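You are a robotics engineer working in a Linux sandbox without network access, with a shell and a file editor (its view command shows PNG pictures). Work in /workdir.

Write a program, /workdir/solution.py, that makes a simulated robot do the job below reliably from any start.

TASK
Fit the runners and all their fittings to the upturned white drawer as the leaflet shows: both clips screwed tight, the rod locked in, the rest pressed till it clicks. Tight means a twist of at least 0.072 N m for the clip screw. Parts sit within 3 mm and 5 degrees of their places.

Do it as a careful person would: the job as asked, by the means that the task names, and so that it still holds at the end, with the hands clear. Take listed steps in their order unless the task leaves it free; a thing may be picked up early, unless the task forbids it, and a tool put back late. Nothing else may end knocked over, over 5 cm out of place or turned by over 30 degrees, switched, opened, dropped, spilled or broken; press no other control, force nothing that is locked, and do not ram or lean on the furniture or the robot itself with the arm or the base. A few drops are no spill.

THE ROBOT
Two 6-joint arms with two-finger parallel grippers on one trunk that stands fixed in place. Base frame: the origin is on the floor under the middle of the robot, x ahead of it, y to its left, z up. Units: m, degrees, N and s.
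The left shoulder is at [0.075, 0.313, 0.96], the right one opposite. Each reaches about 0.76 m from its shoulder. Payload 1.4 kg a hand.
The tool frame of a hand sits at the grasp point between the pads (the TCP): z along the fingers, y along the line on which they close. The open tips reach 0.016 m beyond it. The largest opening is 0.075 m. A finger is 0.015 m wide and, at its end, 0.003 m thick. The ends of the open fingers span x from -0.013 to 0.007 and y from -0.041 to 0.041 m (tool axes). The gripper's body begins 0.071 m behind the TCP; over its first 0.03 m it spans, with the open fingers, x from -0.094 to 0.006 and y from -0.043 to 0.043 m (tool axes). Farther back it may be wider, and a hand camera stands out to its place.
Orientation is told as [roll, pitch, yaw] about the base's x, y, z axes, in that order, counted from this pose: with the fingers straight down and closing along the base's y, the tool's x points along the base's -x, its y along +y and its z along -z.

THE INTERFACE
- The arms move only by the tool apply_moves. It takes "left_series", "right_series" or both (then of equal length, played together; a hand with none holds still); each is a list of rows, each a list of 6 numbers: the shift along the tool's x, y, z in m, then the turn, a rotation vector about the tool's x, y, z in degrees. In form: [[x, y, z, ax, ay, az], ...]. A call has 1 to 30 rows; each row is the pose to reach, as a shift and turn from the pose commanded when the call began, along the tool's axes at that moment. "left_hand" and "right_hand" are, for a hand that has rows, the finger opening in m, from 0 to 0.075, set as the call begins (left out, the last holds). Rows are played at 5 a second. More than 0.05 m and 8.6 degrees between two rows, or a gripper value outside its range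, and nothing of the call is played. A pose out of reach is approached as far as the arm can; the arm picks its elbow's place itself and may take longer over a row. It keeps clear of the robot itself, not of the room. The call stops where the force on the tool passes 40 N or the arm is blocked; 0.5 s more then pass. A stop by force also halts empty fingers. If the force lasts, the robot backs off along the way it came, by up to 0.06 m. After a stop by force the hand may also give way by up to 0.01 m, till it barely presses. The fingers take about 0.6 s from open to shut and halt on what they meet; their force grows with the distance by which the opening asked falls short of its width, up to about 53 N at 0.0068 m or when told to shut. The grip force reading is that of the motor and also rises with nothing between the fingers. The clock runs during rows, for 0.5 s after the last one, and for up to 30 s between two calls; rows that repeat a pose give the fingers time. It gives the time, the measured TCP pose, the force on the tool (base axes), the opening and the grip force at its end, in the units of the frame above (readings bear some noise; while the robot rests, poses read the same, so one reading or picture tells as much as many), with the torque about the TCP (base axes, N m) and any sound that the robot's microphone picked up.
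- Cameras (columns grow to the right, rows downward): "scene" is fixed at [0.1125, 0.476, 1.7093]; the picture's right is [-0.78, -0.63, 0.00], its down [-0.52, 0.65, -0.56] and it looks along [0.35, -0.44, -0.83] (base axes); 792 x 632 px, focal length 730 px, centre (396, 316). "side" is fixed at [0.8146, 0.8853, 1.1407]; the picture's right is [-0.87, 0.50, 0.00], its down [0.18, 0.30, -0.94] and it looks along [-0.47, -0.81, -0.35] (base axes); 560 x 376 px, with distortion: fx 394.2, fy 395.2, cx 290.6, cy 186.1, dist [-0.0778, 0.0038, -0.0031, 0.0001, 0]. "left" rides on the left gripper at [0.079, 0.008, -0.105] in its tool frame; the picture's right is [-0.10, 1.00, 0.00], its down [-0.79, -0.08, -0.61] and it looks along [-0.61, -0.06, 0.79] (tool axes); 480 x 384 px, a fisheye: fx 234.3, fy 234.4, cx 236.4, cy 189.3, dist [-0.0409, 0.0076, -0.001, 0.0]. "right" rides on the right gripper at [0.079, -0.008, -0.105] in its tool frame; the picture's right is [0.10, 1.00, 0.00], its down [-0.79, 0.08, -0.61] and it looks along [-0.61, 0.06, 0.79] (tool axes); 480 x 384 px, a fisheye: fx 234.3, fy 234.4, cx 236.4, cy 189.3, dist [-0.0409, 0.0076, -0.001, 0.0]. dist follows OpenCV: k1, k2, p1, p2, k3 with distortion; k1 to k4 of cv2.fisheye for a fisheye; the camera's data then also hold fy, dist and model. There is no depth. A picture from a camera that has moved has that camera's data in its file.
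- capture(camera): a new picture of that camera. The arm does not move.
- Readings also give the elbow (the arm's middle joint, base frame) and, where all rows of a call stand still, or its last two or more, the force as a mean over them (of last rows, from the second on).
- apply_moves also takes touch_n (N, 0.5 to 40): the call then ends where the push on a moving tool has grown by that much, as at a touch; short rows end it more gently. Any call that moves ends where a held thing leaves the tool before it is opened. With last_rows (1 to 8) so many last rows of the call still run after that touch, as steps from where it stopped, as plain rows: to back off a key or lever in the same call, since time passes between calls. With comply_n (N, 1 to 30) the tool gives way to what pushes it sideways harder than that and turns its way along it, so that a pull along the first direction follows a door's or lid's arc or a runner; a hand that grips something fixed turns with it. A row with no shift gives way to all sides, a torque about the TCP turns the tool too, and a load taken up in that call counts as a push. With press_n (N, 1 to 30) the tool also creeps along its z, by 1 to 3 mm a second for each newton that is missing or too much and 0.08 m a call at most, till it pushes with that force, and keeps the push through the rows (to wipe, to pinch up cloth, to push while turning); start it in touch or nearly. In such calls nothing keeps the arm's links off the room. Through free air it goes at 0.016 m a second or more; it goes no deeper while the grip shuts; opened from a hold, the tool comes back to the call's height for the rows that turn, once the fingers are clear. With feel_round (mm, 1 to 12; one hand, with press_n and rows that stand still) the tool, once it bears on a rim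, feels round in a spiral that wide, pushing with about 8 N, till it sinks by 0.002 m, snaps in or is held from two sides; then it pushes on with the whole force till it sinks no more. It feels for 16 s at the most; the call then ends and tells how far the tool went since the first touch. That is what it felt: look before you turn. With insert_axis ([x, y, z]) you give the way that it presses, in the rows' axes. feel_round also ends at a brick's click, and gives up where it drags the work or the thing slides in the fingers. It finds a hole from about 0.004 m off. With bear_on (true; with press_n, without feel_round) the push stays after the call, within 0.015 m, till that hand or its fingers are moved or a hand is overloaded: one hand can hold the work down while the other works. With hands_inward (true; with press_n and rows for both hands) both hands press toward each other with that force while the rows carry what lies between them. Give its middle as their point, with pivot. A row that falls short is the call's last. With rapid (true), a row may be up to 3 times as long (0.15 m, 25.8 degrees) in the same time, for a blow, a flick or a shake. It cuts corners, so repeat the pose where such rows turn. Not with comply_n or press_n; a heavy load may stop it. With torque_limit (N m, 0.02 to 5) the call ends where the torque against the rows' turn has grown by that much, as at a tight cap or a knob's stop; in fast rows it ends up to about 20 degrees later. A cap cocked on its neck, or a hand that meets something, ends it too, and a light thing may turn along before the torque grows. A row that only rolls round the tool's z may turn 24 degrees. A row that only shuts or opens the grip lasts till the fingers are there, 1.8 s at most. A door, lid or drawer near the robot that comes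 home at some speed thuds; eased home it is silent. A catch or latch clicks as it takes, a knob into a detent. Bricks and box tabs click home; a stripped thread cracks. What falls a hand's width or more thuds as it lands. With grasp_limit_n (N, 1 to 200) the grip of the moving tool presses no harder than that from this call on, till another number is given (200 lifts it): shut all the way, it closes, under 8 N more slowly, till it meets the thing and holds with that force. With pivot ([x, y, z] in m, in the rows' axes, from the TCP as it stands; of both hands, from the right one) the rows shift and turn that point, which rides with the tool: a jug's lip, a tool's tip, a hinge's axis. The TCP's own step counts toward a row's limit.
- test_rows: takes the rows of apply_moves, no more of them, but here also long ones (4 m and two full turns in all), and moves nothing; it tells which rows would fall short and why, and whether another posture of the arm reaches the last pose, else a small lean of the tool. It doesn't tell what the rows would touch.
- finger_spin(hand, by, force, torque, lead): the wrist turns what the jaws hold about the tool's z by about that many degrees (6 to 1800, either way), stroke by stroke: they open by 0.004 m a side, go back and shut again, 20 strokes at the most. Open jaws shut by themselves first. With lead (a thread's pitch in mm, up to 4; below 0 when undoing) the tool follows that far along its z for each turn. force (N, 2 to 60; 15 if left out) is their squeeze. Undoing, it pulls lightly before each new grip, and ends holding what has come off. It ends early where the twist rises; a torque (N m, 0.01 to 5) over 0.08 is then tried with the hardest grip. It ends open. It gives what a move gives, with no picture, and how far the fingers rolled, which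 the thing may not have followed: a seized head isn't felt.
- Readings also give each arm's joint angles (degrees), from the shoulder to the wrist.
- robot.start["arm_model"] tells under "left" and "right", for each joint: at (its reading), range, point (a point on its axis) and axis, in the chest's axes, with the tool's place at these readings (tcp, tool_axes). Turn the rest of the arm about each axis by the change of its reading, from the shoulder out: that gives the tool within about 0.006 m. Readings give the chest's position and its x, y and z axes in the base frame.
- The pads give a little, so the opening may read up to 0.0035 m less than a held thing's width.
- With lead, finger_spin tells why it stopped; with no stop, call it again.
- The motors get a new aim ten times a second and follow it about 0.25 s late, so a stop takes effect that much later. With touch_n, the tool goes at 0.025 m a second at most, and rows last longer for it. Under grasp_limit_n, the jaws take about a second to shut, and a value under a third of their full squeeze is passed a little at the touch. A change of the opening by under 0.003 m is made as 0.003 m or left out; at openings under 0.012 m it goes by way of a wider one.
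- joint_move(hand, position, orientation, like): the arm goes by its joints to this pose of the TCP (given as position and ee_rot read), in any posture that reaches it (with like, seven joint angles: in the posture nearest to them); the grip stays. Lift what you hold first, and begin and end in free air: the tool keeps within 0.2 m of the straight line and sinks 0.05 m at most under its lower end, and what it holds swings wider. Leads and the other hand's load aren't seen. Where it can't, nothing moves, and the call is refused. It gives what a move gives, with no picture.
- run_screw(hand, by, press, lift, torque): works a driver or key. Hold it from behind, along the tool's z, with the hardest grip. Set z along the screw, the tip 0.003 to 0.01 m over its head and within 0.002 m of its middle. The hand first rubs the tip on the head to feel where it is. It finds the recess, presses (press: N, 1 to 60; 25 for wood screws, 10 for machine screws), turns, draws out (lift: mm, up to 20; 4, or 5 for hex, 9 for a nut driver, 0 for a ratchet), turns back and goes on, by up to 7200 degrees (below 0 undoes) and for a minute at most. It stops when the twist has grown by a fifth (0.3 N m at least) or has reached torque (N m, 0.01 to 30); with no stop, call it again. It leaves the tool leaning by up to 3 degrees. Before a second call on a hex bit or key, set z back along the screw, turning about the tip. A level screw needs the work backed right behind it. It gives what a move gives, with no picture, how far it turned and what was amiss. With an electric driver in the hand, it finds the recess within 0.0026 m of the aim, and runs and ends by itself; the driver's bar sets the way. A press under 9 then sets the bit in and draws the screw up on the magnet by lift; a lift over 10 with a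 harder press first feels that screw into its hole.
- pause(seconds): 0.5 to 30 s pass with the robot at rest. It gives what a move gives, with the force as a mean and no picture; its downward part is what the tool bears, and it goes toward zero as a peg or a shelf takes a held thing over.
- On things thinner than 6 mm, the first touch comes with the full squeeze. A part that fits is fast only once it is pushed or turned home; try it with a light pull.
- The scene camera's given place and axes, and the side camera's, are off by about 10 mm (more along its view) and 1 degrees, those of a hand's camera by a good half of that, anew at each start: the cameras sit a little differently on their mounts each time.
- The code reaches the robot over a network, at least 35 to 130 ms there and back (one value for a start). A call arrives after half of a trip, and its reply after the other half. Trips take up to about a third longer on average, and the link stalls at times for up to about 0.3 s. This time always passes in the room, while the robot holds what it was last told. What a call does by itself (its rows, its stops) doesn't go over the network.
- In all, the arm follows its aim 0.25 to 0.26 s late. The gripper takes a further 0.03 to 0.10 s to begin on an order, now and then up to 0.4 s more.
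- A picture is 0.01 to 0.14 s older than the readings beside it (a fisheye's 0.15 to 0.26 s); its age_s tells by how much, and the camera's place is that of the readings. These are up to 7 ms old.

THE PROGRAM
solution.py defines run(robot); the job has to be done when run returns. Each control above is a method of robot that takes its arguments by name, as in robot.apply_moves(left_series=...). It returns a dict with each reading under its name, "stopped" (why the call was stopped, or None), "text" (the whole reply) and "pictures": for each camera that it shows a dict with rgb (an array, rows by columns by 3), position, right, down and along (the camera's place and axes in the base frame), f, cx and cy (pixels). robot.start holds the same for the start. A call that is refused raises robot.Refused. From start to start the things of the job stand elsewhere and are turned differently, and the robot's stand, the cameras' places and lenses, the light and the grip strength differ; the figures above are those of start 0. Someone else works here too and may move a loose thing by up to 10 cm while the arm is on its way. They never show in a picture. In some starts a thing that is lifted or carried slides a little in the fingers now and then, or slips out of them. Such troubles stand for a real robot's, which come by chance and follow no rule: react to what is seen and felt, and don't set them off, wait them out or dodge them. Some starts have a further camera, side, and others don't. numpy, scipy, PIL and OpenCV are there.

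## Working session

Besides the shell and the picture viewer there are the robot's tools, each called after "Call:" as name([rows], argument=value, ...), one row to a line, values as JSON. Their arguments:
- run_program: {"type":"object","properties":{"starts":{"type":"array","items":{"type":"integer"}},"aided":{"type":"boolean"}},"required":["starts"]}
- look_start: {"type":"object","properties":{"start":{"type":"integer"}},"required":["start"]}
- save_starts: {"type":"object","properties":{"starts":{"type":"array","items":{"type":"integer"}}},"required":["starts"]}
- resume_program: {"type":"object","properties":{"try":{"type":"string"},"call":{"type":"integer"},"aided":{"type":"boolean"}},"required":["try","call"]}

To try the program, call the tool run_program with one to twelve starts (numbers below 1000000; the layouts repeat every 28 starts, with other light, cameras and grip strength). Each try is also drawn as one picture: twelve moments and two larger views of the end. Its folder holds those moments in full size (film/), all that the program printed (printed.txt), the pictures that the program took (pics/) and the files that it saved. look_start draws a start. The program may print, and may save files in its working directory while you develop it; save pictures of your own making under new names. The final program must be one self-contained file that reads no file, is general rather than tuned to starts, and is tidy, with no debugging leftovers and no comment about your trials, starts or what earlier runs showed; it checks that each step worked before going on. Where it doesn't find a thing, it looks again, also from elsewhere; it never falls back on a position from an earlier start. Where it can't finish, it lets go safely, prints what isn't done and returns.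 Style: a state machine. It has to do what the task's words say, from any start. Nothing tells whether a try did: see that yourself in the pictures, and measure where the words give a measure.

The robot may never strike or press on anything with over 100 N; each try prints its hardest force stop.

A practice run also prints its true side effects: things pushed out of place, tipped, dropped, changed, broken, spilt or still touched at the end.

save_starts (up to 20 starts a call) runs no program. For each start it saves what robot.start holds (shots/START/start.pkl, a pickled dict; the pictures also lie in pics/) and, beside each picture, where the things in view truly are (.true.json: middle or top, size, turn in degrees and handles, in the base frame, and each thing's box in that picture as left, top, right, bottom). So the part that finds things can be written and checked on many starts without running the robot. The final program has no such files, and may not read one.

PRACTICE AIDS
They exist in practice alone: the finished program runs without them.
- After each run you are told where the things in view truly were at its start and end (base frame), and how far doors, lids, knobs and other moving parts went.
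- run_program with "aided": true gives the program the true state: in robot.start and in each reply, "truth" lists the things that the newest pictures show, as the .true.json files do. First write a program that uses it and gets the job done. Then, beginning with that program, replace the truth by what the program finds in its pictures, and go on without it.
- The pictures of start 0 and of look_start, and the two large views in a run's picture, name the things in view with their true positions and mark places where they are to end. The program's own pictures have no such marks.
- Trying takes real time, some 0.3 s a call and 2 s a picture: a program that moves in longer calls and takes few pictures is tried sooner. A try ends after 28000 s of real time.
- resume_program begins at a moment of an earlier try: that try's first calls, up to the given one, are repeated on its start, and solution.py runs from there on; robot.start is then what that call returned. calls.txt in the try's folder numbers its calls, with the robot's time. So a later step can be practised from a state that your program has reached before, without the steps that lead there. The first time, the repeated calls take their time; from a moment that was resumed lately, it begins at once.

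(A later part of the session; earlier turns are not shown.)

Call:
run_program(starts=[66,53,83,55], aided=true)

```text
start 66: the program ran to its end; ended at 704 s after 340 calls; force stops 3, the hardest at 40 N; side effects: none; picture: runs/018_start66/film.png
truly, at the start (base frame, m): left locking clip middle [0.338, 0.22, 0.741], turned -90.0 degrees; right locking clip middle [0.338, -0.35, 0.741], turned -90.0 degrees; pinion rod middle [0.453, 0.33, 0.756], turned 0.0 degrees; clip screw middle [0.318, 0.28, 0.739], turned -90.0 degrees; release lever middle [0.422, 0.22, 0.743], turned -90.0 degrees; height wheel middle [0.373, 0.28, 0.739], turned -90.0 degrees; left runner middle [0.453, 0.147, 0.754], turned -90.0 degrees; end buffer middle [0.428, 0.28, 0.741], turned -90.0 degrees; soft close damper middle [0.519, 0.21, 0.743], turned -90.0 degrees; white rod bearing middle [0.493, 0.265, 0.746], turned -90.0 degrees; rod lock middle [0.496, 0.379, 0.727], turned -1.0 degrees; clip screw middle [0.318, -0.41, 0.739], turned -90.0 degrees; release lever middle [0.422, -0.35, 0.743], turned -90.0 degrees; height wheel middle [0.265, -0.209, 0.731], turned -72.0 degrees; right runner middle [0.453, -0.277, 0.754], turned -90.0 degrees; end buffer middle [0.388, -0.51, 0.728], turned 17.0 degrees
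truly, at the end (base frame, m): left locking clip middle [0.487, -0.026, 0.813], turned 8.0 degrees; right locking clip middle [0.338, -0.35, 0.741], turned -90.0 degrees; pinion rod middle [0.453, 0.33, 0.756], turned 0.0 degrees; clip screw middle [0.318, 0.28, 0.739], turned -90.0 degrees; release lever middle [0.422, 0.22, 0.743], turned -90.0 degrees; height wheel middle [0.373, 0.28, 0.739], turned -90.0 degrees; left runner middle [0.458, 0.049, 0.821], turned -90.0 degrees; end buffer middle [0.428, 0.28, 0.741], turned -90.0 degrees; soft close damper middle [0.454, 0.049, 0.832], turned -90.0 degrees; white rod bearing middle [0.493, 0.265, 0.746], turned -90.0 degrees; rod lock middle [0.492, 0.379, 0.728], turned 0.0 degrees; release lever middle [0.422, -0.35, 0.743], turned -90.0 degrees; height wheel middle [0.265, -0.209, 0.731], turned -72.0 degrees; right runner middle [0.453, -0.277, 0.754], turned -90.0 degrees; end buffer middle [0.388, -0.51, 0.728], turned 17.0 degrees; soft close damper middle [0.518, -0.34, 0.743], turned -90.0 degrees
left: ['left clip', 'left damper', 'left buffer', 'left bearing', 'left lock'] troubles 4 sim 704 calls 340 real 817 cpu 41 apply_

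start 53: the program ran to its end; ended at 805 s after 308 calls; force stops 0; side effects: none; picture: runs/018_start53/film.png
truly, at the start (base frame, m): left locking clip middle [0.338, 0.32, 0.741], turned -90.0 degrees; right locking clip middle [0.338, -0.25, 0.741], turned -90.0 degrees; pinion rod middle [0.453, 0.43, 0.756], turned 0.0 degrees; clip screw middle [0.318, 0.38, 0.739], turned -90.0 degrees; release lever middle [0.422, 0.32, 0.743], turned -90.0 degrees; height wheel middle [0.373, 0.38, 0.739], turned -90.0 degrees; left runner middle [0.453, 0.247, 0.754], turned -90.0 degrees; end buffer middle [0.375, 0.476, 0.728], turned 89.0 degrees; soft close damper middle [0.519, 0.31, 0.743], turned -90.0 degrees; white rod bearing middle [0.539, 0.487, 0.731], turned 98.0 degrees; rod lock middle [0.558, 0.365, 0.74], turned -90.0 degrees; clip screw middle [0.318, -0.31, 0.739], turned -90.0 degrees; release lever middle [0.422, -0.25, 0.743], turned -90.0 degrees; height wheel middle [0.269, -0.297, 0.729], turned 82.0 degrees; right runner middle [0.453, -0.177, 0.754], turned -90.0 degrees; end buffer middle [0.428, -0.31, 0.741], turned -90.0 degrees
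truly, at the end (base frame, m): left locking clip middle [0.338, 0.32, 0.741], turned -90.0 degrees; right locking clip middle [0.365, -0.038, 0.808], turned -90.0 degrees; pinion rod middle [0.453, 0.43, 0.756], turned 0.0 degrees; clip screw middle [0.318, 0.38, 0.739], turned -90.0 degrees; release lever middle [0.422, 0.32, 0.743], turned -90.0 degrees; height wheel middle [0.373, 0.38, 0.739], turned -90.0 degrees; left runner middle [0.453, 0.247, 0.754], turned -90.0 degrees; end buffer middle [0.375, 0.476, 0.728], turned 89.0 degrees; soft close damper middle [0.519, 0.31, 0.743], turned -90.0 degrees; white rod bearing middle [0.539, 0.487, 0.731], turned 98.0 degrees; rod lock middle [0.558, 0.365, 0.74], turned -90.0 degrees; clip screw middle [0.352, -0.038, 0.81], turned -76.0 degrees; release lever middle [0.422, -0.25, 0.743], turned -90.0 degrees; height wheel middle [0.268, -0.297, 0.728], turned 81.0 degrees; right runner middle [0.453, -0.177, 0.754], turned -90.0 degrees; end buffer middle [0.428, -0.31, 0.741], turned -90.0 degrees
left: ['right lever', 'right wheel', 'right runner', 'right damper', 'right buffer', 'right bearing', 'right lock'] troubles 2 sim 805 calls 308 real 1566 cpu 20 apply

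start 83: the program ran to its end; ended at 616 s after 260 calls; force stops 0; side effects: none; picture: runs/018_start83/film.png
truly, at the start (base frame, m): left locking clip middle [0.288, 0.32, 0.741], turned -90.0 degrees; right locking clip middle [0.288, -0.25, 0.741], turned -90.0 degrees; pinion rod middle [0.403, 0.43, 0.756], turned 0.0 degrees; clip screw middle [0.268, 0.38, 0.739], turned -90.0 degrees; release lever middle [0.372, 0.32, 0.743], turned -90.0 degrees; height wheel middle [0.323, 0.38, 0.739], turned -90.0 degrees; left runner middle [0.403, 0.247, 0.754], turned -90.0 degrees; end buffer middle [0.378, 0.38, 0.741], turned -90.0 degrees; soft close damper middle [0.469, 0.31, 0.743], turned -90.0 degrees; white rod bearing middle [0.24, 0.48, 0.731], turned -172.0 degrees; rod lock middle [0.508, 0.365, 0.74], turned -90.0 degrees; clip screw middle [0.268, -0.31, 0.739], turned -90.0 degrees; release lever middle [0.387, -0.406, 0.727], turned -122.0 degrees; height wheel middle [0.593, -0.185, 0.731], turned -90.0 degrees; right runner middle [0.403, -0.177, 0.754], turned -90.0 degrees; end buffer middle [0.213, -0.222, 0.728], turned -9.0 degrees
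truly, at the end (base frame, m): left locking clip middle [0.288, 0.32, 0.741], turned -90.0 degrees; right locking clip middle [0.288, -0.25, 0.741], turned -90.0 degrees; pinion rod middle [0.403, 0.43, 0.756], turned 0.0 degrees; clip screw middle [0.268, 0.38, 0.739], turned -90.0 degrees; release lever middle [0.372, 0.32, 0.743], turned -90.0 degrees; height wheel middle [0.323, 0.38, 0.739], turned -90.0 degrees; left runner middle [0.408, 0.149, 0.821], turned -90.0 degrees; end buffer middle [0.308, 0.148, 0.831], turned 15.0 degrees; soft close damper middle [0.403, 0.149, 0.832], turned -90.0 degrees; white rod bearing middle [0.502, 0.149, 0.835], turned 90.0 degrees; rod lock middle [0.502, 0.149, 0.851], turned 90.0 degrees; clip screw middle [0.268, -0.31, 0.739], turned -90.0 degrees; release lever middle [0.387, -0.406, 0.727], turned -122.0 degrees; height wheel middle [0.593, -0.185, 0.731], turned -90.0 degrees; right runner middle [0.403, -0.177, 0.754], turned -90.0 degrees; end buffer middle [0.213, -0.222, 0.728], turned -9.0 degrees
left: [] troubles 0 sim 616 calls 260 real 1003 cpu 23 apply

start 55: the program ran to its end; ended at 878 s after 426 calls; force stops 3, the hardest at 40 N; side effects: none; picture: runs/018_start55/film.png
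truly, at the start (base frame, m): left locking clip middle [0.288, 0.32, 0.741], turned -90.0 degrees; right locking clip middle [0.288, -0.25, 0.741], turned -90.0 degrees; pinion rod middle [0.403, 0.43, 0.756], turned 0.0 degrees; clip screw middle [0.268, 0.38, 0.739], turned -90.0 degrees; release lever middle [0.372, 0.32, 0.743], turned -90.0 degrees; height wheel middle [0.323, 0.38, 0.739], turned -90.0 degrees; left runner middle [0.403, 0.247, 0.754], turned -90.0 degrees; end buffer middle [0.378, 0.38, 0.741], turned -90.0 degrees; soft close damper middle [0.469, 0.31, 0.743], turned -90.0 degrees; white rod bearing middle [0.24, 0.48, 0.731], turned -172.0 degrees; rod lock middle [0.508, 0.365, 0.74], turned -90.0 degrees; clip screw middle [0.268, -0.31, 0.739], turned -90.0 degrees; release lever middle [0.387, -0.406, 0.727], turned -122.0 degrees; height wheel middle [0.593, -0.185, 0.731], turned -90.0 degrees; right runner middle [0.403, -0.177, 0.754], turned -90.0 degrees; end buffer middle [0.213, -0.222, 0.728], turned -9.0 degrees
truly, at the end (base frame, m): left locking clip middle [0.288, 0.32, 0.741], turned -90.0 degrees; right locking clip middle [0.234, -0.351, 0.741], turned -70.0 degrees; pinion rod middle [0.403, 0.43, 0.756], turned 0.0 degrees; clip screw middle [0.268, 0.38, 0.739], turned -90.0 degrees; release lever middle [0.372, 0.32, 0.743], turned -90.0 degrees; height wheel middle [0.323, 0.38, 0.739], turned -90.0 degrees; left runner middle [0.403, 0.247, 0.754], turned -90.0 degrees; end buffer middle [0.378, 0.38, 0.741], turned -90.0 degrees; soft close damper middle [0.469, 0.31, 0.743], turned -90.0 degrees; white rod bearing middle [0.24, 0.48, 0.731], turned -172.0 degrees; rod lock middle [0.508, 0.365, 0.74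], turned -90.0 degrees; release lever middle [0.387, -0.406, 0.727], turned -122.0 degrees; height wheel middle [0.593, -0.185, 0.731], turned -90.0 degrees; right runner middle [0.366, -0.264, 0.751], turned -63.0 degrees; end buffer middle [0.213, -0.222, 0.728], turned -9.0 degrees; soft close damper middle [0.483, -0.283, 0.746], turned -11.0 degrees
left: ['right clip', 'right runner', 'right damper', 'right buffer', 'right bearing', 'right lock'] troubles 3 sim 878 calls 426 real 1438 cpu 94 apply
```

```bash
cd /workdir; grep -v "view\|go \|reach" runs/018_start83/log.txt | cut -c1-200
```

```text
    0 board [401.3 17.7 720.0]
   22 missing (right wheel right lever right buffer)
   30 sighting ((right lever 0.69)) 0.13 tilt 90/90 ERR[0.2 0.8 0.1]
   30 spot [-13.6 -440.3 7.0] -5 right lever
   39 sighting ((right buffer 0.75) (right wheel 0.53)) 0.09 tilt 90/91 ERR[0.0 0.1 -0.0]
   39 spot [-186.3 -257.1 7.0] -4.8 right buffer
   49 sighting ((right wheel 0.69)) 0.05 tilt 90/90 ERR[-0.6 0.4 -0.2]
   49 spot [193.3 -219.9 7.0] -3 right wheel
   70 missing (left bearing)
   79 sighting ((left bearing 0.57)) 0.03 tilt 0/90 ERR[1.4 2.4 2.3]
   82 sighting ((left bearing 0.51)) 0.04 tilt 36/90 ERR[-1.3 0.5 3.1]
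   87 sighting ((left bearing 0.57)) 0.05 tilt 90/90 ERR[-0.8 1.1 2.9]
   87 spot [-164.0 448.6 7.0] -4.6 left bearing
   87 == left runner slot 0 #46 [0.0 212.0 33.8] tilt 0
   87 take 0.5 w26 o40 lean20c cz0.0 tip [2.4 0.0 17.1] c [0.0 1.0 0.0] 
   96 cover 9146 9122
   96 hover 0.4 True [-0.1 0.0 -0.1 0.1 0.1 -0.2] tilt 0/0 ERR[-0.1 -0.0 -0.4]
  110 shut 0.0255 0.026 54.9
  110 held 0.45 0.45 212 [-0.5 0.0 0.1 -0.2 -0.1 -0.2] tilt 0/0 ERR[0.4 0.1 -0.3]
  113 leave (True lean20c cz-0.0 [5.0 114.0 85.0] tilt 0)
  115 held 0.56 0.56 214 [-0.4 0.1 0.5 -0.2 -0.4 0.2] tilt 2/2 ERR[-0.1 -0.2 -0.3]
  127 held 0.37 0.62 223 [1.5 0.0 0.2 -0.1 5.3 0.2] tilt 6/6 ERR[0.3 0.5 -0.4]
  130 peck [0.0 0.0 0.0] [-2.4 -2.2 12.7 -0.4 -0.0 -0.6] TRUE([2.0 112.0 115.0] -90 6)
  130 held 0.29 0.29 229 [-0.2 -0.1 -0.3 0.3 0.3 0.0] tilt 1/6 ERR[0.8 -0.5 -0.6]
  142 peck [0.0 0.0 0.0] [-2.1 -2.4 6.2 -0.5 0.2 -0.6] TRUE([2.0 112.0 107.0] -91 0)
  142 held 0.62 0.62 223 [0.1 0.2 0.5 -0.5 -0.4 0.2] tilt 0/0 ERR[0.9 -0.0 -0.8]
  155 peck [0.0 0.0 0.0] [-1.2 -1.9 5.7 -0.5 -0.0 -0.2] TRUE([3.0 113.0 107.0] -90 0)
  155 held 0.6 0.6 223 [-0.2 0.1 0.2 -0.2 -0.0 0.1] tilt 0/0 ERR[0.7 0.1 -0.7]
  168 peck [0.0 0.0 0.0] [-1.8 0.7 5.7 -0.1 0.3 0.0] TRUE([3.0 114.0 107.0] -90 0)
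  168 held 0.64 0.64 218 [-0.4 -0.0 0.3 -0.0 -0.4 -0.0] tilt 0/0 ERR[0.2 0.3 -0.7]
  180 peck [0.0 0.0 0.0] [-2.1 1.0 5.7 0.2 0.4 -0.0] TRUE([2.0 115.0 107.0] -90 0)
  180 held 0.66 0.66 219 [-0.3 -0.0 0.3 0.0 -0.6 -0.0] tilt 0/0 ERR[0.7 -0.2 -0.7]
  193 peck [0.2 0.0 0.0] [-2.2 -0.2 5.3 0.2 0.2 -0.1] TRUE([3.0 114.0 107.0] -90 0)
  193 held 0.66 0.66 213 [-0.3 -0.0 0.3 0.0 -0.3 -0.0] tilt 0/0 ERR[0.1 0.4 -0.7]
  205 peck [0.2 0.0 0.0] [-2.1 1.3 6.1 0.2 0.3 0.0] TRUE([2.0 114.0 107.0] -90 0)
  205 held 0.68 0.68 215 [-0.2 -0.0 0.0 -0.0 -0.2 0.1] tilt 0/0 ERR[0.8 0.1 -0.3]
  218 peck [0.2 0.0 0.0] [-1.4 1.4 6.2 -0.1 0.4 0.1] TRUE([3.0 115.0 108.0] -90 0)
  218 held 0.65 0.65 219 [-0.0 0.0 -0.0 0.0 -0.1 -0.0] tilt 0/0 ERR[0.7 -0.1 -1.1]
  230 peck [0.2 0.0 0.0] [-2.1 0.3 5.8 -0.0 0.3 -0.1] TRUE([3.0 115.0 107.0] -90 0)
  230 held 0.66 0.66 218 [0.1 0.0 -0.1 -0.0 -0.1 0.0] tilt 0/0 ERR[0.1 -0.2 -0.2]
  243 peck [0.2 0.0 0.0] [-2.1 0.7 5.6 -0.0 0.5 -0.1] TRUE([3.0 115.0 107.0] -90 0)
  243 held 0.63 0.63 218 [-0.3 -0.0 0.3 0.0 -0.6 0.0] tilt 0/0 ERR[-0.1 -0.2 -0.7]
  257 peck [0.2 0.0 0.0] [-0.0 0.2 0.5 0.0 0.3 0.1] TRUE([5.0 114.0 102.0] -90 0)
  260 push 14 [-1.9 0.0 -0.6 -0.2 0.1 0.1] [-0.6 0.7 9.7] () TRUE([5.0 114.0 102.0] -90 0)
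  263 push 20 [-3.6 0.1 -2.2 -0.5 0.3 -0.1] [-2.1 0.7 15.0] () TRUE([5.0 114.0 102.0] -90 1)
   #116 t=266 apply_moves {'heard': 'snap'}
  266 push 25 [-4.3 0.1 -4.3 -0.1 0.9 -0.2] [0.9 0.0 18.4] (snap) TRUE([5.0 114.0 101.0] -90 0)
  273 check 0.64 [0.0 -0.3 0.0 -0.1 -0.0 0.0] (snap) TRUE([5.0 114.0 101.0] -90 0)
  273 == left damper slot 0 #120 [65.5 275.0 22.9] tilt 0
  273 take 0.0 w16 o30 lean10c cz0.0 tip [-6.6 0.0 3.8] c [0.0 1.0 0.0] 
  276 cover 1913 1759
  276 hover 0.58 True [-0.2 -0.1 -0.4 0.1 0.5 -0.2] tilt 0/0 ERR[-0.6 -0.0 -0.4]
  290 shut 0.015 0.016 55.7
  290 held 0.44 0.44 148 [0.2 0.0 0.0 0.0 0.2 -0.1] tilt 1/0 ERR[-0.7 -0.2 -0.5]
  292 leave (True lean10c cz0.0 [11.0 114.0 107.0] tilt 0)
  295 held 0.4 0.4 136 [-0.3 0.1 0.2 0.1 -0.2 0.4] tilt 1/1 ERR[0.3 0.6 -0.4]
  303 peck [0.0 0.0 0.0] [-0.4 0.5 1.3 -0.1 0.2 0.1] TRUE([0.0 114.0 113.0] -90 0)
  306 push 13 [-0.8 0.1 -0.2 -0.3 -0.0 0.0] [-0.6 0.0 11.2] () TRUE([0.0 114.0 113.0] -90 1)
   #134 t=309 apply_moves {'heard': 'snap'}
  309 push 18 [-1.0 0.0 -2.0 -0.2 0.2 0.1] [0.7 -0.6 15.5] (snap) TRUE([0.0 114.0 112.0] -90 0)
  316 check 0.59 [0.1 0.5 -0.8 -0.1 0.4 1.2] (snap) TRUE([0.0 114.0 112.0] -90 0)
  316 == left buffer slot 0 #138 [-25.0 345.0 21.5] tilt 0
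  316 take 0.6 w16 o30 lean10c cz0.0 tip [1.7 0.0 2.9] c [0.0 1.0 0.0] 
  320 cover 546 418
  320 hover 0.87 True [0.0 -0.2 0.0 -0.1 0.1 0.0] tilt 0/0 ERR[0.0 -0.2 0.5]
  333 shut 0.0127 0.01552 55.1
  333 held 0.61 0.61 20 [-0.9 0.0 0.0 -0.0 -0.2 -0.0] tilt 0/0 ERR[0.2 -1.0 -0.3]
  336 leave (True lean10c cz-0.0 [-95.0 114.0 107.0] tilt 0)
  340 held 0.57 0.57 21 [0.1 -0.1 0.1 -0.0 -0.2 0.0] tilt 1/1 ERR[0.2 -0.1 0.0]
  351 peck [0.0 0.0 0.0] [-1.0 0.1 6.7 -0.2 -0.0 -0.1] TRUE([-97.0 114.0 117.0] 15 1)
  351 held 0.7 0.7 22 [0.1 -0.1 0.3 0.0 -0.1 0.0] tilt 0/1 ERR[0.6 -0.0 0.1]
  357 peck [0.0 0.0 0.0] [-1.0 1.2 6.4 0.2 0.2 0.1] TRUE([-97.0 114.0 117.0] 15 1)
  357 held 0.71 0.71 23 [-0.2 -0.1 0.2 -0.0 -0.3 0.0] tilt 0/1 ERR[0.7 0.4 0.3]
  363 peck [0.2 0.0 0.0] [-0.4 -0.6 1.5 -0.2 0.1 0.1] TRUE([-95.0 114.0 112.0] 15 1)
  366 push 13 [-1.3 -0.4 0.3 -0.4 -0.1 -0.0] [-1.7 0.5 11.0] () TRUE([-95.0 114.0 112.0] 15 1)
   #159 t=369 apply_moves {'heard': 'snap'}
  369 push 18 [-1.6 -0.1 -1.1 -0.2 0.1 0.0] [-1.2 1.1 14.4] (snap) TRUE([-95.0 114.0 111.0] 15 1)
  376 check 0.93 [0.5 -0.2 -0.2 0.6 -0.0 0.1] (snap) TRUE([-95.0 113.0 111.0] 15 0)
  376 == left bearing loose 0 #163 [-163.8 446.1 13.9] tilt 90
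  376 take 8.1 w27 o41 lean0f cz0.0 tip [1.0 -7.6 7.9] c [-0.0 -0.0 -1.0] 
  382 cover 1509 1348
  382 hover 0.71 True [0.3 -1.9 -1.3 -0.6 -0.3 0.6] tilt 90/90 ERR[-0.5 -0.7 1.7]
  396 shut 0.027 0.02742 55.1
  396 held 0.37 0.37 102 [0.1 0.1 0.1 0.1 -0.7 0.1] tilt 90/90 ERR[0.2 -1.0 1.6]
  398 leave (False lean0f cz0.0 [-39.2 230.0 28.8] tilt 90)
  402 held 0.53 0.53 130 [-0.5 0.0 0.3 -0.2 -0.2 0.2] tilt 90/90 ERR[-0.7 -1.1 0.8]
  410 laid [-30.3 229.9 30.1] TRUE([-30.0 231.0 29.0] -180 90)
  413 sighting ((left bearing 0.25)) 0.02 tilt 0/90 ERR[13.0 0.8 6.4]
  413 == left bearing lost 1 #179 [-163.5 444.3 12.7] tilt 90
  421 sighting ((left bearing 0.83)) 0.08 tilt 91/90 ERR[-0.7 0.3 -0.1]
  421 == left bearing loose 2 #183 [-52.7 225.3 28.9] tilt 91
  421 take 2.7 w28 o42 lean31f cz-0.0 tip [0.0 -1.0 19.3] c [1.0 0.0 0.0] 
  425 cover 1179 1179
  425 hover 0.84 True [-0.1 0.1 0.6 0.0 -0.1 -0.4] tilt 91/90 ERR[-0.7 0.3 0.5]
  438 shut 0.0267 0.0276 54.9
  438 held 0.73 0.73 89 [0.1 -0.1 -0.2 0.0 0.5 -0.0] tilt 91/90 ERR[-0.8 0.6 0.7]
  441 leave (True lean60c cz0.0 [99.0 114.0 107.0] tilt 0)
  446 held 0.62 0.62 89 [-0.2 -0.2 -0.0 0.0 -0.5 -0.3] tilt 2/2 ERR[0.1 1.7 0.4]
  460 peck [0.0 0.0 0.0] [-0.7 -0.4 6.3 -0.2 0.1 0.1] TRUE([98.0 112.0 121.0] 90 1)
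  460 held 0.64 0.64 88 [0.5 -0.1 -0.3 0.1 0.4 -0.1] tilt 1/1 ERR[-0.1 2.3 -0.2]
  473 peck [0.0 0.0 0.0] [0.0 0.6 5.9 -0.3 -0.2 0.1] TRUE([100.0 112.0 121.0] 90 1)
  473 held 0.48 0.48 88 [0.1 0.0 -0.2 0.1 0.1 -0.0] tilt 0/1 ERR[-0.6 2.6 -0.3]
  485 peck [0.0 -0.5 0.0] [0.1 0.6 5.9 -0.0 -0.1 0.1] TRUE([99.0 112.0 121.0] 90 1)
  485 held 0.57 0.57 90 [0.1 -0.0 -0.1 0.1 0.1 -0.1] tilt 0/1 ERR[-0.6 2.4 -0.2]
  492 peck [0.0 -0.8 0.0] [-0.1 -0.4 6.1 -0.1 -0.3 -0.1] TRUE([99.0 111.0 121.0] 90 1)
  492 held 0.51 0.51 90 [0.1 -0.0 -0.1 0.0 0.1 -0.1] tilt 0/1 ERR[-0.1 3.0 -0.2]
  498 peck [0.0 -1.0 0.0] [0.2 -1.0 6.1 -0.1 -0.2 -0.1] TRUE([100.0 111.0 121.0] 90 2)
  498 held 0.53 0.53 90 [0.1 -0.0 -0.1 0.0 0.1 -0.1] tilt 0/2 ERR[-0.8 2.8 -0.2]
  510 peck [-0.2 -1.5 0.0] [-1.8 -2.2 6.0 0.0 -0.0 0.1] TRUE([97.0 109.0 121.0] 90 1)
  510 held 0.55 0.55 89 [0.1 -0.0 -0.1 0.1 0.0 -0.1] tilt 0/1 ERR[-0.0 2.8 -0.2]
  519 peck [-0.2 -1.2 0.0] [-1.0 -2.4 6.0 -0.5 -0.4 -0.0] TRUE([99.0 110.0 121.0] 90 2)
  519 held 0.59 0.59 87 [0.1 0.0 -0.0 -0.0 -0.0 0.0] tilt 1/2 ERR[-0.7 2.3 -0.3]
  532 peck [0.0 -1.2 0.0] [-0.2 -0.9 5.9 -0.3 -0.3 0.1] TRUE([99.0 110.0 121.0] 90 2)
  532 held 0.57 0.57 88 [0.0 -0.0 -0.1 -0.0 0.0 -0.0] tilt 0/2 ERR[-0.5 3.0 -0.2]
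  542 peck [0.0 1.5 0.0] [-0.5 2.8 1.4 0.6 0.0 -0.1] TRUE([99.0 114.0 116.0] 90 1)
  545 push 13 [-0.8 4.0 -2.3 0.9 0.5 0.3] [-0.2 -0.4 11.6] () TRUE([99.0 114.0 116.0] 90 1)
  548 push 18 [-1.8 4.6 -4.0 1.1 0.3 0.0] [-2.6 -0.2 15.1] () TRUE([99.0 114.0 116.0] 90 1)
   #234 t=551 apply_moves {'heard': 'snap'}
  551 push 23 [-2.1 4.7 -6.2 1.3 0.9 0.4] [1.2 -0.7 18.6] (snap) TRUE([99.0 114.0 115.0] 90 1)
  558 check 0.55 [-0.1 0.2 1.3 0.2 0.8 0.1] (snap) TRUE([99.0 114.0 115.0] 90 0)
  558 == left lock slot 0 #238 [105.0 330.0 19.8] tilt 0
  558 take 0.5 w28 o42 lean0f cz0.0 tip [0.0 -1.0 1.6] c [1.0 0.0 0.0] 
  566 cover 1267 1187
  566 hover 0.69 True [0.0 0.0 -0.2 -0.2 0.0 -0.1] tilt 0/0 ERR[0.0 0.0 -0.4]
  579 shut 0.027 0.028 54.8
  579 held 0.61 0.61 73 [-0.1 -0.0 0.0 0.1 -0.5 -0.1] tilt 0/0 ERR[-0.5 0.1 -0.4]
  582 leave (True lean0f cz0.0 [99.0 114.0 129.0] tilt 0)
  589 held 0.56 0.56 77 [0.1 -0.1 0.1 0.1 -0.3 -0.1] tilt 1/1 ERR[-0.5 0.3 -0.4]
  602 peck [0.0 0.0 0.0] [-0.2 0.2 1.0 -0.0 -0.2 0.2] TRUE([99.0 114.0 132.0] 90 1)
   #255 t=605 apply_moves {'heard': 'snap'}
  605 push 13 [-0.5 -0.8 -2.1 -0.3 0.1 0.1] [-6.2 3.3 8.5] (snap) TRUE([99.0 114.0 131.0] 90 1)
  612 check 0.71 [-0.1 -0.3 -0.9 -0.1 -0.2 -0.1] (snap) TRUE([99.0 114.0 131.0] 90 0)
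  616 END sim 616 calls 260 real 1003 cpu 23 apply_moves 888 capture 92
```

```bash
cd /workdir && grep -v "view\|go \|reach" runs/018_start66/log.txt | cut -c1-200 | head -60
```

```text
    0 board [457.0 -77.0 720.0]
   22 missing (right wheel right buffer right lock)
   34 sighting ((right wheel 0.64) (right buffer 0.51)) 0.06 tilt 90/90 ERR[-0.3 -0.4 -0.1]
   34 spot [-187.3 -144.4 7.0] -4.6 right wheel
   #21 t=40 apply_moves {'stopped': 'stopped in row 5 (right hand): the arm was blocked; the commanded pose is now the measured one', 'stopped in row 5 (right hand)': 'the arm was blocked; the command
   40 TROUBLE survey Trouble() (survey identify inspect look_at go)
   61 missing (right buffer right lock)
   70 sighting ((right buffer 0.72)) 0.07 tilt 90/91 ERR[0.8 0.6 -0.0]
   70 spot [-64.4 -443.7 7.0] -4 right buffer
   76 sighting ((right lock 0.74)) 0.08 tilt 35
   76 spot [190.8 -376.3 7.0] -0.6 right lock
   97 missing (left lock)
  108 sighting ((left lock 0.69)) 0.02 tilt 21/8 ERR[-0.7 -1.9 2.3]
   #61 t=110 apply_moves {'stopped': 'stopped in row 4 (left hand): the force on the tool passed its limit at 40 N (the readings are from after the stop); the commanded pose is now the measured one', 
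  110 TROUBLE survey Trouble() (survey identify inspect look_at go)
  134 missing (left lock)
  154 missing (left lock)
  163 sighting ((left lock 0.68)) 0 tilt 179/8 ERR[0.0 0.9 1.3]
  167 sighting ((left lock 0.67)) 0.01 tilt 1/8 ERR[-0.3 0.0 -0.1]
  170 sighting ((left lock 0.61)) 0.01 tilt 26/25 ERR[3.4 -0.4 0.8]
  170 spot [43.4 445.9 7.0] -5 left lock
  170 == left clip slot 0 #97 [-115.0 285.0 21.0] tilt 0
  170 take 0.2 w52 o66 lean0f cz0.0 tip [-3.2 0.0 1.7] c [0.0 1.0 0.0] 
  174 cover 4842 4696
  174 hover 0.89 True [0.1 -0.0 -0.2 0.0 0.1 -0.0] tilt 0/0 ERR[0.1 -0.0 -0.1]
  188 shut 0.0511 0.052 50.1
  188 held 0.85 0.85 169 [-0.2 -0.0 0.0 -0.3 0.1 0.4] tilt 0/0 ERR[0.3 -0.2 -0.2]
  190 leave (True lean0f cz-0.0 [-88.0 72.0 85.0] tilt 0)
  193 held 0.9 0.9 167 [-0.1 -0.0 0.2 -0.1 0.3 0.1] tilt 2/2 ERR[0.8 -0.1 -0.6]
  205 held 0.85 0.85 142 [0.0 0.0 -0.1 -0.1 -0.2 -0.0] tilt 1/0 ERR[0.2 0.4 0.1]
  208 peck [0.0 0.0 0.0] [3.0 3.0 5.8 -0.6 0.1 0.7] TRUE([-86.0 75.0 94.0] -89 0)
  208 held 0.83 0.83 135 [0.0 0.0 -0.0 -0.1 0.1 -0.1] tilt 1/0 ERR[0.2 0.0 -0.0]
  220 peck [0.0 0.0 0.0] [3.9 1.9 5.9 -0.7 0.1 0.6] TRUE([-84.0 74.0 94.0] -89 1)
  220 held 0.83 0.83 136 [-0.0 0.0 -0.0 -0.1 0.1 -0.1] tilt 1/1 ERR[0.2 0.1 0.1]
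  232 peck [0.0 0.0 0.0] [2.8 2.9 6.1 -0.3 0.4 0.7] TRUE([-85.0 75.0 94.0] -89 0)
  232 held 0.83 0.83 136 [0.1 0.0 -0.1 -0.0 -0.1 -0.0] tilt 0/0 ERR[-0.1 0.1 -0.0]
  245 peck [0.0 0.0 0.0] [1.8 2.3 5.8 -0.5 0.7 0.7] TRUE([-87.0 74.0 94.0] -89 1)
  245 held 0.83 0.83 134 [0.0 0.0 -0.0 -0.0 0.0 -0.0] tilt 1/1 ERR[0.6 -0.0 -0.0]
  257 peck [0.0 0.0 0.0] [2.5 1.8 6.0 -0.4 0.6 0.7] TRUE([-86.0 74.0 94.0] -89 0)
  257 held 0.84 0.84 135 [0.0 0.0 -0.1 0.0 -0.0 -0.0] tilt 1/0 ERR[0.7 0.1 -0.0]
  269 peck [0.0 0.0 0.0] [3.4 1.7 6.3 -0.5 0.4 0.6] TRUE([-85.0 73.0 94.0] -90 0)
  269 held 0.84 0.84 135 [0.0 -0.0 -0.1 0.1 -0.0 0.0] tilt 1/0 ERR[0.0 0.4 -0.0]
  282 peck [0.0 0.0 0.0] [3.4 1.5 5.8 -0.5 0.2 0.5] TRUE([-85.0 74.0 94.0] -89 0)
  282 held 0.83 0.83 137 [-0.0 -0.0 0.0 0.0 0.1 -0.0] tilt 1/0 ERR[0.7 -0.1 0.0]
  294 peck [0.0 0.0 0.0] [2.2 2.2 6.0 -0.3 0.6 0.7] TRUE([-86.0 74.0 94.0] -89 0)
  294 held 0.84 0.84 136 [0.0 0.0 -0.1 -0.0 0.0 -0.0] tilt 1/0 ERR[0.2 0.1 -0.1]
  306 peck [0.0 0.0 0.0] [3.2 2.2 6.1 -0.5 0.2 0.6] TRUE([-85.0 74.0 94.0] -89 1)
  306 held 0.84 0.84 137 [0.0 0.0 -0.0 -0.0 -0.1 0.0] tilt 1/1 ERR[0.2 0.2 0.1]
  319 peck [0.0 0.0 0.0] [3.4 2.2 6.0 -0.4 0.3 0.8] TRUE([-85.0 74.0 94.0] -89 0)
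  319 held 0.83 0.83 137 [0.0 0.0 -0.0 0.0 -0.0 -0.0] tilt 1/0 ERR[0.5 0.1 -0.0]
  331 peck [0.0 0.0 0.0] [3.5 1.6 6.0 -0.6 0.4 0.6] TRUE([-85.0 74.0 94.0] -89 1)
  331 held 0.84 0.84 137 [0.0 0.0 -0.0 -0.0 -0.0 -0.0] tilt 1/1 ERR[0.2 -0.2 -0.0]
  343 peck [0.0 0.0 0.0] [3.3 2.1 6.2 -0.6 0.4 0.5] TRUE([-85.0 74.0 94.0] -89 1)
  343 held 0.85 0.85 133 [0.0 -0.0 -0.1 0.0 0.1 -0.0] tilt 1/1 ERR[0.6 0.1 0.0]
  346 leave (False lean9f cz-0.1 [-29.5 16.7 89.9] tilt 8)
  350 held 0.88 0.88 170 [-0.1 0.0 0.1 0.1 0.2 0.0] tilt 9/9 ERR[0.3 0.7 -0.6]
  358 laid [-26.0 18.9 98.5] TRUE([-26.0 19.0 93.0] -29 8)
  360 sighting ((left clip 0.84)) 0.06 tilt 8/8 ERR[0.1 0.0 -0.2]
  360 == left clip loose 1 #177 [-25.9 19.0 92.8] tilt 8
  360 take 0.3 w52 o66 lean8f cz-0.0 tip [-3.2 0.0 1.7] c [0.0 1.0 0.0] 
```

```bash
cd /workdir && sed -n '/ 190 leave/,/ 257 peck/p' runs/018_start66/log.txt | cut -c1-150; sed -n '/ 113 leave/,/ 168 peck/p' runs/018_start83/log.txt | cut -c1-150
```

```text
  190 leave (True lean0f cz-0.0 [-88.0 72.0 85.0] tilt 0)
  190 go 4 0
  193   view 46 #107 0.71 [-0.7 -1.3 -0.3 -0.1 -0.1 -0.3]
  193 held 0.9 0.9 167 [-0.1 -0.0 0.2 -0.1 0.3 0.1] tilt 2/2 ERR[0.8 -0.1 -0.6]
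  205 reach [2.2 1.5 2.9]
  205   view 47 #111 0.71 [1.2 1.0 -0.3 0.1 -0.1 0.1]
  205 held 0.85 0.85 142 [0.0 0.0 -0.1 -0.1 -0.2 -0.0] tilt 1/0 ERR[0.2 0.4 0.1]
  208 peck [0.0 0.0 0.0] [3.0 3.0 5.8 -0.6 0.1 0.7] TRUE([-86.0 75.0 94.0] -89 0)
  208   view 48 #113 0.77 [-0.7 -0.1 -0.0 -0.0 0.0 -0.1]
  208 held 0.83 0.83 135 [0.0 0.0 -0.0 -0.1 0.1 -0.1] tilt 1/0 ERR[0.2 0.0 -0.0]
  217 reach [3.7 0.2 4.6]
  220 peck [0.0 0.0 0.0] [3.9 1.9 5.9 -0.7 0.1 0.6] TRUE([-84.0 74.0 94.0] -89 1)
  220   view 49 #118 0.75 [0.2 0.1 0.2 0.0 0.0 0.1]
  220 held 0.83 0.83 136 [-0.0 0.0 -0.0 -0.1 0.1 -0.1] tilt 1/1 ERR[0.2 0.1 0.1]
  230 reach [2.3 1.1 5.5]
  232 peck [0.0 0.0 0.0] [2.8 2.9 6.1 -0.3 0.4 0.7] TRUE([-85.0 75.0 94.0] -89 0)
  232   view 50 #123 0.75 [0.1 0.1 -0.1 -0.0 0.0 0.0]
  232 held 0.83 0.83 136 [0.1 0.0 -0.1 -0.0 -0.1 -0.0] tilt 0/0 ERR[-0.1 0.1 -0.0]
  242 reach [2.9 1.2 3.8]
  245 peck [0.0 0.0 0.0] [1.8 2.3 5.8 -0.5 0.7 0.7] TRUE([-87.0 74.0 94.0] -89 1)
  245   view 51 #128 0.77 [-0.2 -0.4 0.2 -0.1 0.0 -0.1]
  245 held 0.83 0.83 134 [0.0 0.0 -0.0 -0.0 0.0 -0.0] tilt 1/1 ERR[0.6 -0.0 -0.0]
  254 reach [2.3 1.7 4.1]
  257 peck [0.0 0.0 0.0] [2.5 1.8 6.0 -0.4 0.6 0.7] TRUE([-86.0 74.0 94.0] -89 0)
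  113 leave (True lean20c cz-0.0 [5.0 114.0 85.0] tilt 0)
  113 go 3 0
  115   view 25 #57 0.76 [-0.8 -0.0 -1.3 0.1 0.1 -0.2]
  115 held 0.56 0.56 214 [-0.4 0.1 0.5 -0.2 -0.4 0.2] tilt 2/2 ERR[-0.1 -0.2 -0.3]
  127 reach [-3.2 -2.6 4.4]
  127   view 26 #61 0.75 [0.5 0.2 0.7 0.1 -0.1 -0.0]
  127 held 0.37 0.62 223 [1.5 0.0 0.2 -0.1 5.3 0.2] tilt 6/6 ERR[0.3 0.5 -0.4]
  130 peck [0.0 0.0 0.0] [-2.4 -2.2 12.7 -0.4 -0.0 -0.6] TRUE([2.0 112.0 115.0] -90 6)
  130   view 27 #63 0.74 [0.0 -0.4 0.7 -0.0 -0.0 0.0]
  130 held 0.29 0.29 229 [-0.2 -0.1 -0.3 0.3 0.3 0.0] tilt 1/6 ERR[0.8 -0.5 -0.6]
  140 reach [-1.7 -2.4 2.0]
  142 peck [0.0 0.0 0.0] [-2.1 -2.4 6.2 -0.5 0.2 -0.6] TRUE([2.0 112.0 107.0] -91 0)
  142   view 28 #68 0.74 [-0.0 0.2 -0.2 0.0 0.1 -0.0]
  142 held 0.62 0.62 223 [0.1 0.2 0.5 -0.5 -0.4 0.2] tilt 0/0 ERR[0.9 -0.0 -0.8]
  152 reach [-1.0 -1.1 -2.9]
  155 peck [0.0 0.0 0.0] [-1.2 -1.9 5.7 -0.5 -0.0 -0.2] TRUE([3.0 113.0 107.0] -90 0)
  155   view 29 #73 0.72 [0.0 0.8 -0.3 0.1 0.0 0.1]
  155 held 0.6 0.6 223 [-0.2 0.1 0.2 -0.2 -0.0 0.1] tilt 0/0 ERR[0.7 0.1 -0.7]
  165 reach [-1.6 0.5 -2.5]
  168 peck [0.0 0.0 0.0] [-1.8 0.7 5.7 -0.1 0.3 0.0] TRUE([3.0 114.0 107.0] -90 0)
```

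```bash
cd /workdir && grep -v "view\|go \|reach" runs/018_start53/log.txt | sed -n '/== right clip/,$p' | cut -c1-170 | head -70
```

```text
   92 == right clip slot 0 #48 [-115.0 -285.0 21.0] tilt 0
   97 take 0.2 w52 o66 lean0f cz0.0 tip [-3.2 0.0 1.7] c [0.0 1.0 0.0] 
   99 cover 5028 4678
   99 hover 0.72 True [0.4 0.0 -0.3 -0.1 0.6 0.1] tilt 1/0 ERR[0.4 0.0 -0.3]
  113 shut 0.0512 0.052 51.8
  113 held 0.69 0.69 168 [-0.1 0.1 0.1 -0.1 0.6 0.1] tilt 1/0 ERR[0.5 0.1 -0.4]
  115 leave (True lean1f cz-0.0 [-88.0 -72.0 85.0] tilt 0)
  118 held 0.79 0.79 169 [-0.3 0.2 0.5 0.0 0.2 -0.0] tilt 1/2 ERR[1.4 0.7 -1.2]
  126 held 0.76 0.76 132 [0.0 0.1 -0.0 -0.1 -0.3 -0.1] tilt 1/2 ERR[0.5 0.6 -0.5]
  129 peck [0.0 0.0 0.0] [1.4 -0.2 0.8 -0.0 -0.3 -0.1] TRUE([-88.0 -72.0 89.0] -90 1)
  132 push 10 [0.6 -0.2 -0.7 -0.0 -0.3 0.0] [-1.1 -2.0 8.4] () TRUE([-88.0 -72.0 88.0] -90 1)
  139 check 0.86 [0.6 -0.1 -1.0 0.3 0.7 0.0] () TRUE([-88.0 -72.0 88.0] -90 0)
  139 == right screw slot 0 #68 [-135.0 -345.0 19.0] tilt 0
  139 take 1.8 w9 o23 lean10c cz0.0 tip [1.7 0.0 -1.1] c [0.0 1.0 0.0] 
  144 cover 169 142
  144 hover 0.25 True [0.0 -0.1 0.1 0.0 0.0 0.0] tilt 0/0 ERR[0.0 -0.1 0.1]
  154 shut 0.0077 0.008869 51.8
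  154 held 0.19 0.19 28 [0.7 0.0 0.0 -0.0 0.2 0.0] tilt 0/3 ERR[1.1 0.4 -0.1]
  156 leave (True lean10c cz-0.0 [-100.0 -72.0 97.0] tilt 0)
  161 held 0.31 0.48 46 [-1.8 -0.3 -0.5 0.6 7.8 -0.2] tilt 7/2 ERR[1.1 0.2 1.4]
  171 peck [0.0 0.0 0.0] [-1.9 -0.5 15.0 -0.1 0.5 0.0] TRUE([-102.0 -73.0 103.0] 15 8)
  180 check 0.63 [0.0 0.4 0.6 -0.1 -0.2 0.0] () TRUE([-101.0 -72.0 95.0] 16 0)
  180 == right screw set 1 #84 [-100.0 -72.0 95.0] tilt 0
  180 strokes 18 0
  199 stroke 170 0.09 0 0.0078 38.4 [-1.0 -1.0 -1.2] TRUE([-101.0 -72.0 94.0] -151 0)
  213 stroke 340 0.05 0 0.008 25.7 [-1.5 0.8 -0.0] TRUE([-101.0 -72.0 94.0] 41 0)
  227 stroke 510 0.06 0 0.0081 21.3 [-1.5 -0.0 -1.0] TRUE([-101.0 -72.0 94.0] -124 0)
  242 stroke 680 0.14 0.08 0.0081 20.3 [-1.0 -0.1 -1.4] TRUE([-101.0 -72.0 93.0] 71 0)
  256 stroke 850 0.08 0.01 0.008 19.6 [-1.2 -0.5 -0.3] TRUE([-101.0 -72.0 93.0] -95 0)
  274 stroke 1020 0.12 0.04 0.008 21.3 [-1.3 -0.3 -1.4] TRUE([-101.0 -73.0 93.0] 95 0)
  291 stroke 1190 0.07 -0.01 0.008 21 [-1.5 -0.3 -1.2] TRUE([-101.0 -73.0 92.0] -68 0)
  305 stroke 1360 0.09 0.01 0.008 21 [-1.4 -0.3 -1.3] TRUE([-101.0 -73.0 92.0] 123 0)
  320 stroke 1530 0.06 -0.02 0.008 22.9 [-1.1 -1.1 -1.2] TRUE([-101.0 -73.0 91.0] -46 0)
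  334 stroke 1700 0.04 -0.04 0.0081 20.9 [-1.2 -0.9 -1.0] TRUE([-101.0 -73.0 91.0] 146 0)
  348 stroke 1870 0.11 0.03 0.0081 20.1 [-1.3 -0.8 -1.0] TRUE([-101.0 -73.0 91.0] -22 0)
  362 stroke 2040 0.06 -0.02 0.0079 20.3 [-1.0 -0.9 -0.8] TRUE([-101.0 -73.0 90.0] 170 0)
  379 stroke 2210 0.11 0.03 0.0079 22.2 [-1.1 -0.7 -1.2] TRUE([-101.0 -73.0 90.0] 2 0)
  397 stroke 2380 0.11 0.03 0.008 22 [-2.0 2.2 -1.3] TRUE([-101.0 -73.0 90.0] -6 0)
   #167 t=410 apply_moves {'stopped': 'stopped in row 15 (right hand): the held thing left the tool; the commanded pose is now the measured one', 'stopped in row 15 (righ
  410 TROUBLE tighten Trouble() (tighten)
  415 == right screw set 3 #169 [-100.0 -72.0 95.0] tilt 0
  415 strokes 18 0
   #177 t=438 apply_moves {'stopped': 'stopped in row 19 (right hand): the held thing left the tool; the commanded pose is now the measured one', 'stopped in row 19 (righ
  438 TROUBLE tighten Trouble() (tighten)
  442 == right screw set 5 #179 [-100.0 -72.0 95.0] tilt 0
  442 strokes 18 0
  465 stroke 170 0.15 0 0.0077 39 [-2.3 5.9 -1.5] TRUE([-101.0 -73.0 90.0] -46 0)
  480 stroke 340 0.15 0 0.0078 37.8 [-2.0 4.2 -1.6] TRUE([-101.0 -73.0 90.0] -59 0)
  494 stroke 510 0.06 0 0.0071 16.8 [0.2 -5.7 -0.4] TRUE([-101.0 -73.0 90.0] -60 0)
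  509 stroke 680 0.1 -0.05 0.0081 20 [-1.5 2.0 -1.6] TRUE([-101.0 -73.0 90.0] -61 0)
  523 stroke 850 0.03 -0.1 0.0071 17.1 [0.1 -5.5 -0.2] TRUE([-101.0 -73.0 90.0] -61 0)
  538 stroke 1020 0.07 -0.03 0.0068 43.2 [-0.1 -5.4 -0.3] TRUE([-101.0 -73.0 90.0] -61 0)
  556 stroke 1190 0.17 0.08 0.0079 25.1 [-2.0 1.7 -1.5] TRUE([-101.0 -73.0 90.0] -61 0)
  570 stroke 1360 0.12 0.02 0.0077 20.2 [-1.0 -1.5 -0.4] TRUE([-101.0 -73.0 90.0] -61 0)
  588 stroke 1530 0.13 0.03 0.0081 18.8 [-1.5 -0.3 -1.4] TRUE([-101.0 -73.0 90.0] -62 0)
  603 stroke 1700 0.12 0.02 0.0078 38.9 [-2.1 3.9 -1.6] TRUE([-101.0 -73.0 90.0] -65 0)
  617 stroke 1870 0.11 0.01 0.0077 23.1 [-2.3 2.2 -0.8] TRUE([-101.0 -73.0 90.0] -66 0)
  631 stroke 2040 0.23 0.13 0.0075 38.8 [-1.5 -0.5 -0.4] TRUE([-101.0 -73.0 90.0] -66 0)
  649 stroke 2210 0.12 0.02 0.0071 37.4 [0.0 -5.4 -0.4] TRUE([-101.0 -73.0 90.0] -65 0)
  664 stroke 2380 0.15 0.05 0.0078 18.9 [-1.7 -0.2 -0.4] TRUE([-101.0 -73.0 90.0] -65 0)
  678 stroke 2550 0.12 0.02 0.0072 32.9 [-0.1 -5.1 -0.5] TRUE([-101.0 -73.0 90.0] -65 0)
  692 stroke 2720 0.15 0.05 0.0079 35.1 [-2.5 3.7 -1.5] TRUE([-101.0 -73.0 90.0] -77 0)
  707 stroke 2890 0.16 0.06 0.0077 37.2 [-1.2 -0.9 -0.2] TRUE([-101.0 -73.0 90.0] -77 0)
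  721 stroke 3060 0.18 0.08 0.0079 41.3 [-2.3 4.1 -1.5] TRUE([-101.0 -73.0 90.0] -77 0)
  738 stroke 3230 0.16 0.06 0.0078 41.8 [-2.0 4.2 -1.5] TRUE([-101.0 -73.0 90.0] -77 0)
  752 stroke 3400 0.16 0.06 0.0076 41 [-2.3 6.4 -1.2] TRUE([-101.0 -73.0 90.0] -77 0)
  766 stroke 3570 0.19 0.09 0.0078 42 [-2.2 4.5 -1.5] TRUE([-101.0 -73.0 90.0] -77 0)
  781 stroke 3740 0.16 0.06 0.0076 44.1 [-2.1 3.0 -0.8] TRUE([-101.0 -73.0 90.0] -76 0)
  798 stroke 3910 0.2 0.1 0.0078 43.2 [-2.5 4.2 -1.2] TRUE([-101.0 -73.0 90.0] -76 0)
  802 TIME
```

```bash
cd /workdir && grep -h -B3 "stopped" runs/018_start66/log.txt runs/018_start55/log.txt | cut -c1-130 | head -50; for s in 53 55 66 83; do grep reach runs/018_start$s/log.txt | awk '{printf "%s%s,%s,%s ", "",$3,$4,$5}' | cut -c1-700; echo; done
```

```text
   34 go 5 0
   38   view 9 #20 0.84 [-1.0 0.6 -0.7 0.2 0.2 0.0]
   38 go 1 0
   #21 t=40 apply_moves {'stopped': 'stopped in row 5 (right hand): the arm was blocked; the commanded pose is now the measured on
--
  108   view 27 #60 0.71 [-3.0 0.7 1.3 0.1 -0.1 -0.3]
  108 sighting ((left lock 0.69)) 0.02 tilt 21/8 ERR[-0.7 -1.9 2.3]
  108 go 1 0
   #61 t=110 apply_moves {'stopped': 'stopped in row 4 (left hand): the force on the tool passed its limit at 40 N (the readings a
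--
  543 == left runner slot 0 #274 [0.0 212.0 33.8] tilt 0
  543 take 0.5 w26 o40 lean20c cz0.0 tip [2.4 0.0 17.1] c [0.0 1.0 0.0] 
  543 go 3 0
   #275 t=545 apply_moves {'stopped': 'stopped in row 3 (left hand): the force on the tool passed its limit at 40 N (the readings 
--
  585   view 105 #291 0.61 [0.4 1.7 -0.4 -0.1 0.1 0.1]
  585 cover 1.204e+04 1.198e+04
  585 hover 0.54 True [-0.0 -0.1 0.1 0.0 -0.0 -0.1] tilt 0/0 ERR[-0.1 0.5 -0.2]
   #292 t=588 apply_moves {'stopped': 'stopped in row 15 (left hand): the force on the tool passed its limit at 40 N (the readings
--
  105   view 22 #51 0.56 [-0.2 -0.8 0.3 -0.0 -0.1 0.0]
  105 cover 6158 5855
  105 hover 0.82 True [0.0 0.4 -0.2 -0.2 -0.6 1.0] tilt 0/0 ERR[0.1 0.4 -0.4]
   #52 t=108 apply_moves {'stopped': 'stopped in row 9 (right hand): the force on the tool passed its limit at 40 N (the readings 
--
  565 sighting ((right runner 0.15)) 0.01 tilt 36/162 ERR[58.1 63.2 48.3]
  565 spot [-11.0 -275.1 25.0] -0.1 None
  565 go 1 0
   #251 t=568 apply_moves {'stopped': 'stopped in row 5 (right hand): the force on the tool passed its limit at 40 N (the readings
--
  628   view 104 #285 0.36 [0.0 0.0 0.0 0.0 0.0 0.0]
  628 sighting ((right runner 0.33)) 0.03 tilt 90/90 ERR[43.6 1.7 -0.4]
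  628 go 4 0
   #286 t=631 apply_moves {'stopped': 'stopped in row 12 (right hand): the force on the tool passed its limit at 40 N (the reading
[-1.2,-0.1,-0.5] [0.3,0.2,-0.0] [0.1,-0.2,-0.5] [0.4,-0.7,-0.4] [0.8,-0.1,1.1] [0.7,0.4,-0.1] [-0.4,-0.7,1.0] [-0.3,0.7,0.1] [-0.1,-0.2,-0.6] [0.2,0.6,1.1] [-0.4,-0.1,-0.5] [0.1,-0.1,-0.5] [0.1,0.0,-0.6] [-1.2,-0.4,-0.1] [0.4,-0.3,-0.2] [0.1,0.2,0.3] [0.8,-0.4,0.2] [0.7,0.3,0.6] [-0.1,-0.4,0.7] [-1.1,-0.4,-0.6] [0.2,0.0,-0.8] [-0.3,0.5,1.0] [-0.6,1.0,-0.7] [-0.7,0.1,-0.1] [0.0,0.4,-0.6] [0.2,-0.0,-0.5] [-0.2,-0.7,-0.3] [-0.1,-0.2,-0.1] [1.1,-0.0,-0.6] [0.3,0.7,1.1] [-0.1,1.0,0.3] [0.6,-0.2,-0.6] [0.8,0.0,-0.4] [-0.6,0.1,-0.0] [0.5,0.2,-0.5] [0.8,-0.6,-0.8] [-0.7,0.4,0.7] [-0.1,-0.3,-0.3] [0.2,1.0,-0.2] [0.2,0.8,-0.4] [0.4,-0.6,0.4] [0.5,0.3,0.1] [0.5,0.4,-0.6] [-0.6,-0.1,-0.0] [1.0,0.1,-0.5]

[-0.9,-0.9,9.2] take,Trouble(),(take [-0.8,-1.7,5.0] [-4.3,-1.7,7.6] [-5.3,-1.7,-0.5] [-1.6,-0.9,6.6] [-1.0,-2.0,-2.1] [0.0,-0.2,-0.6] [-0.2,0.3,-1.7] [0.3,-1.0,-2.1] [2.2,-1.3,-1.9] [1.8,-0.1,-1.4] [1.4,-0.2,-1.3] [0.4,0.5,-2.5] [1.2,-0.2,-2.3] [0.9,-0.5,-1.3] [1.5,-0.2,-0.8] [0.9,-0.2,-1.1] [0.7,-0.4,-1.5] [1.5,0.7,-1.5] apply_moves,{'left,hand 

[-1.4,-0.3,0.1] [2.2,1.5,2.9] [3.7,0.2,4.6] [2.3,1.1,5.5] [2.9,1.2,3.8] [2.3,1.7,4.1] [1.5,0.8,1.7] [2.0,2.1,2.9] [2.6,1.1,5.5] [2.9,0.7,4.1] [2.8,1.4,3.7] [2.1,0.9,4.4] [1.6,2.2,2.3] [2.3,2.2,4.0] [3.5,1.0,6.1] [3.5,1.2,5.3] [3.8,2.7,3.7] [-4.2,-4.8,-6.1] [-1.6,-5.9,-3.6] take,Trouble(),(take [1.0,0.2,0.6] [-2.8,-0.7,4.8] [1.1,-0.9,-5.9] [0.1,0.1,0.5] [-0.6,0.4,-2.6] 

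[-1.5,0.4,-0.9] [-3.2,-2.6,4.4] [-1.7,-2.4,2.0] [-1.0,-1.1,-2.9] [-1.6,0.5,-2.5] [-1.8,1.8,-2.0] [-1.8,1.4,-2.5] [-2.6,0.8,-2.3] [-2.2,0.4,-2.4] [-2.6,-0.3,-2.1] [-2.5,0.0,-2.0] [-1.2,0.0,-2.6] [2.0,0.5,0.4] [-0.3,-0.2,-1.3] [-0.0,0.2,-0.4] [0.2,-0.3,0.6] [-0.3,-0.4,0.7] [0.3,-0.5,0.8] [-1.2,-1.4,-0.2] [-0.6,-0.2,-1.8] [-1.7,-0.8,-2.1] [-0.1,0.9,-1.4] [2.0,-1.1,1.8] [0.7,-0.4,-0.0] [-0.5,0.7,-1.0] [1.1,-0.3,2.4] [-0.8,-0.4,-0.6] [0.2,-0.8,0.4] [-0.8,-0.4,-0.1] [-0.8,-0.0,0.1] [0.4,0.2,-2.1] 
```

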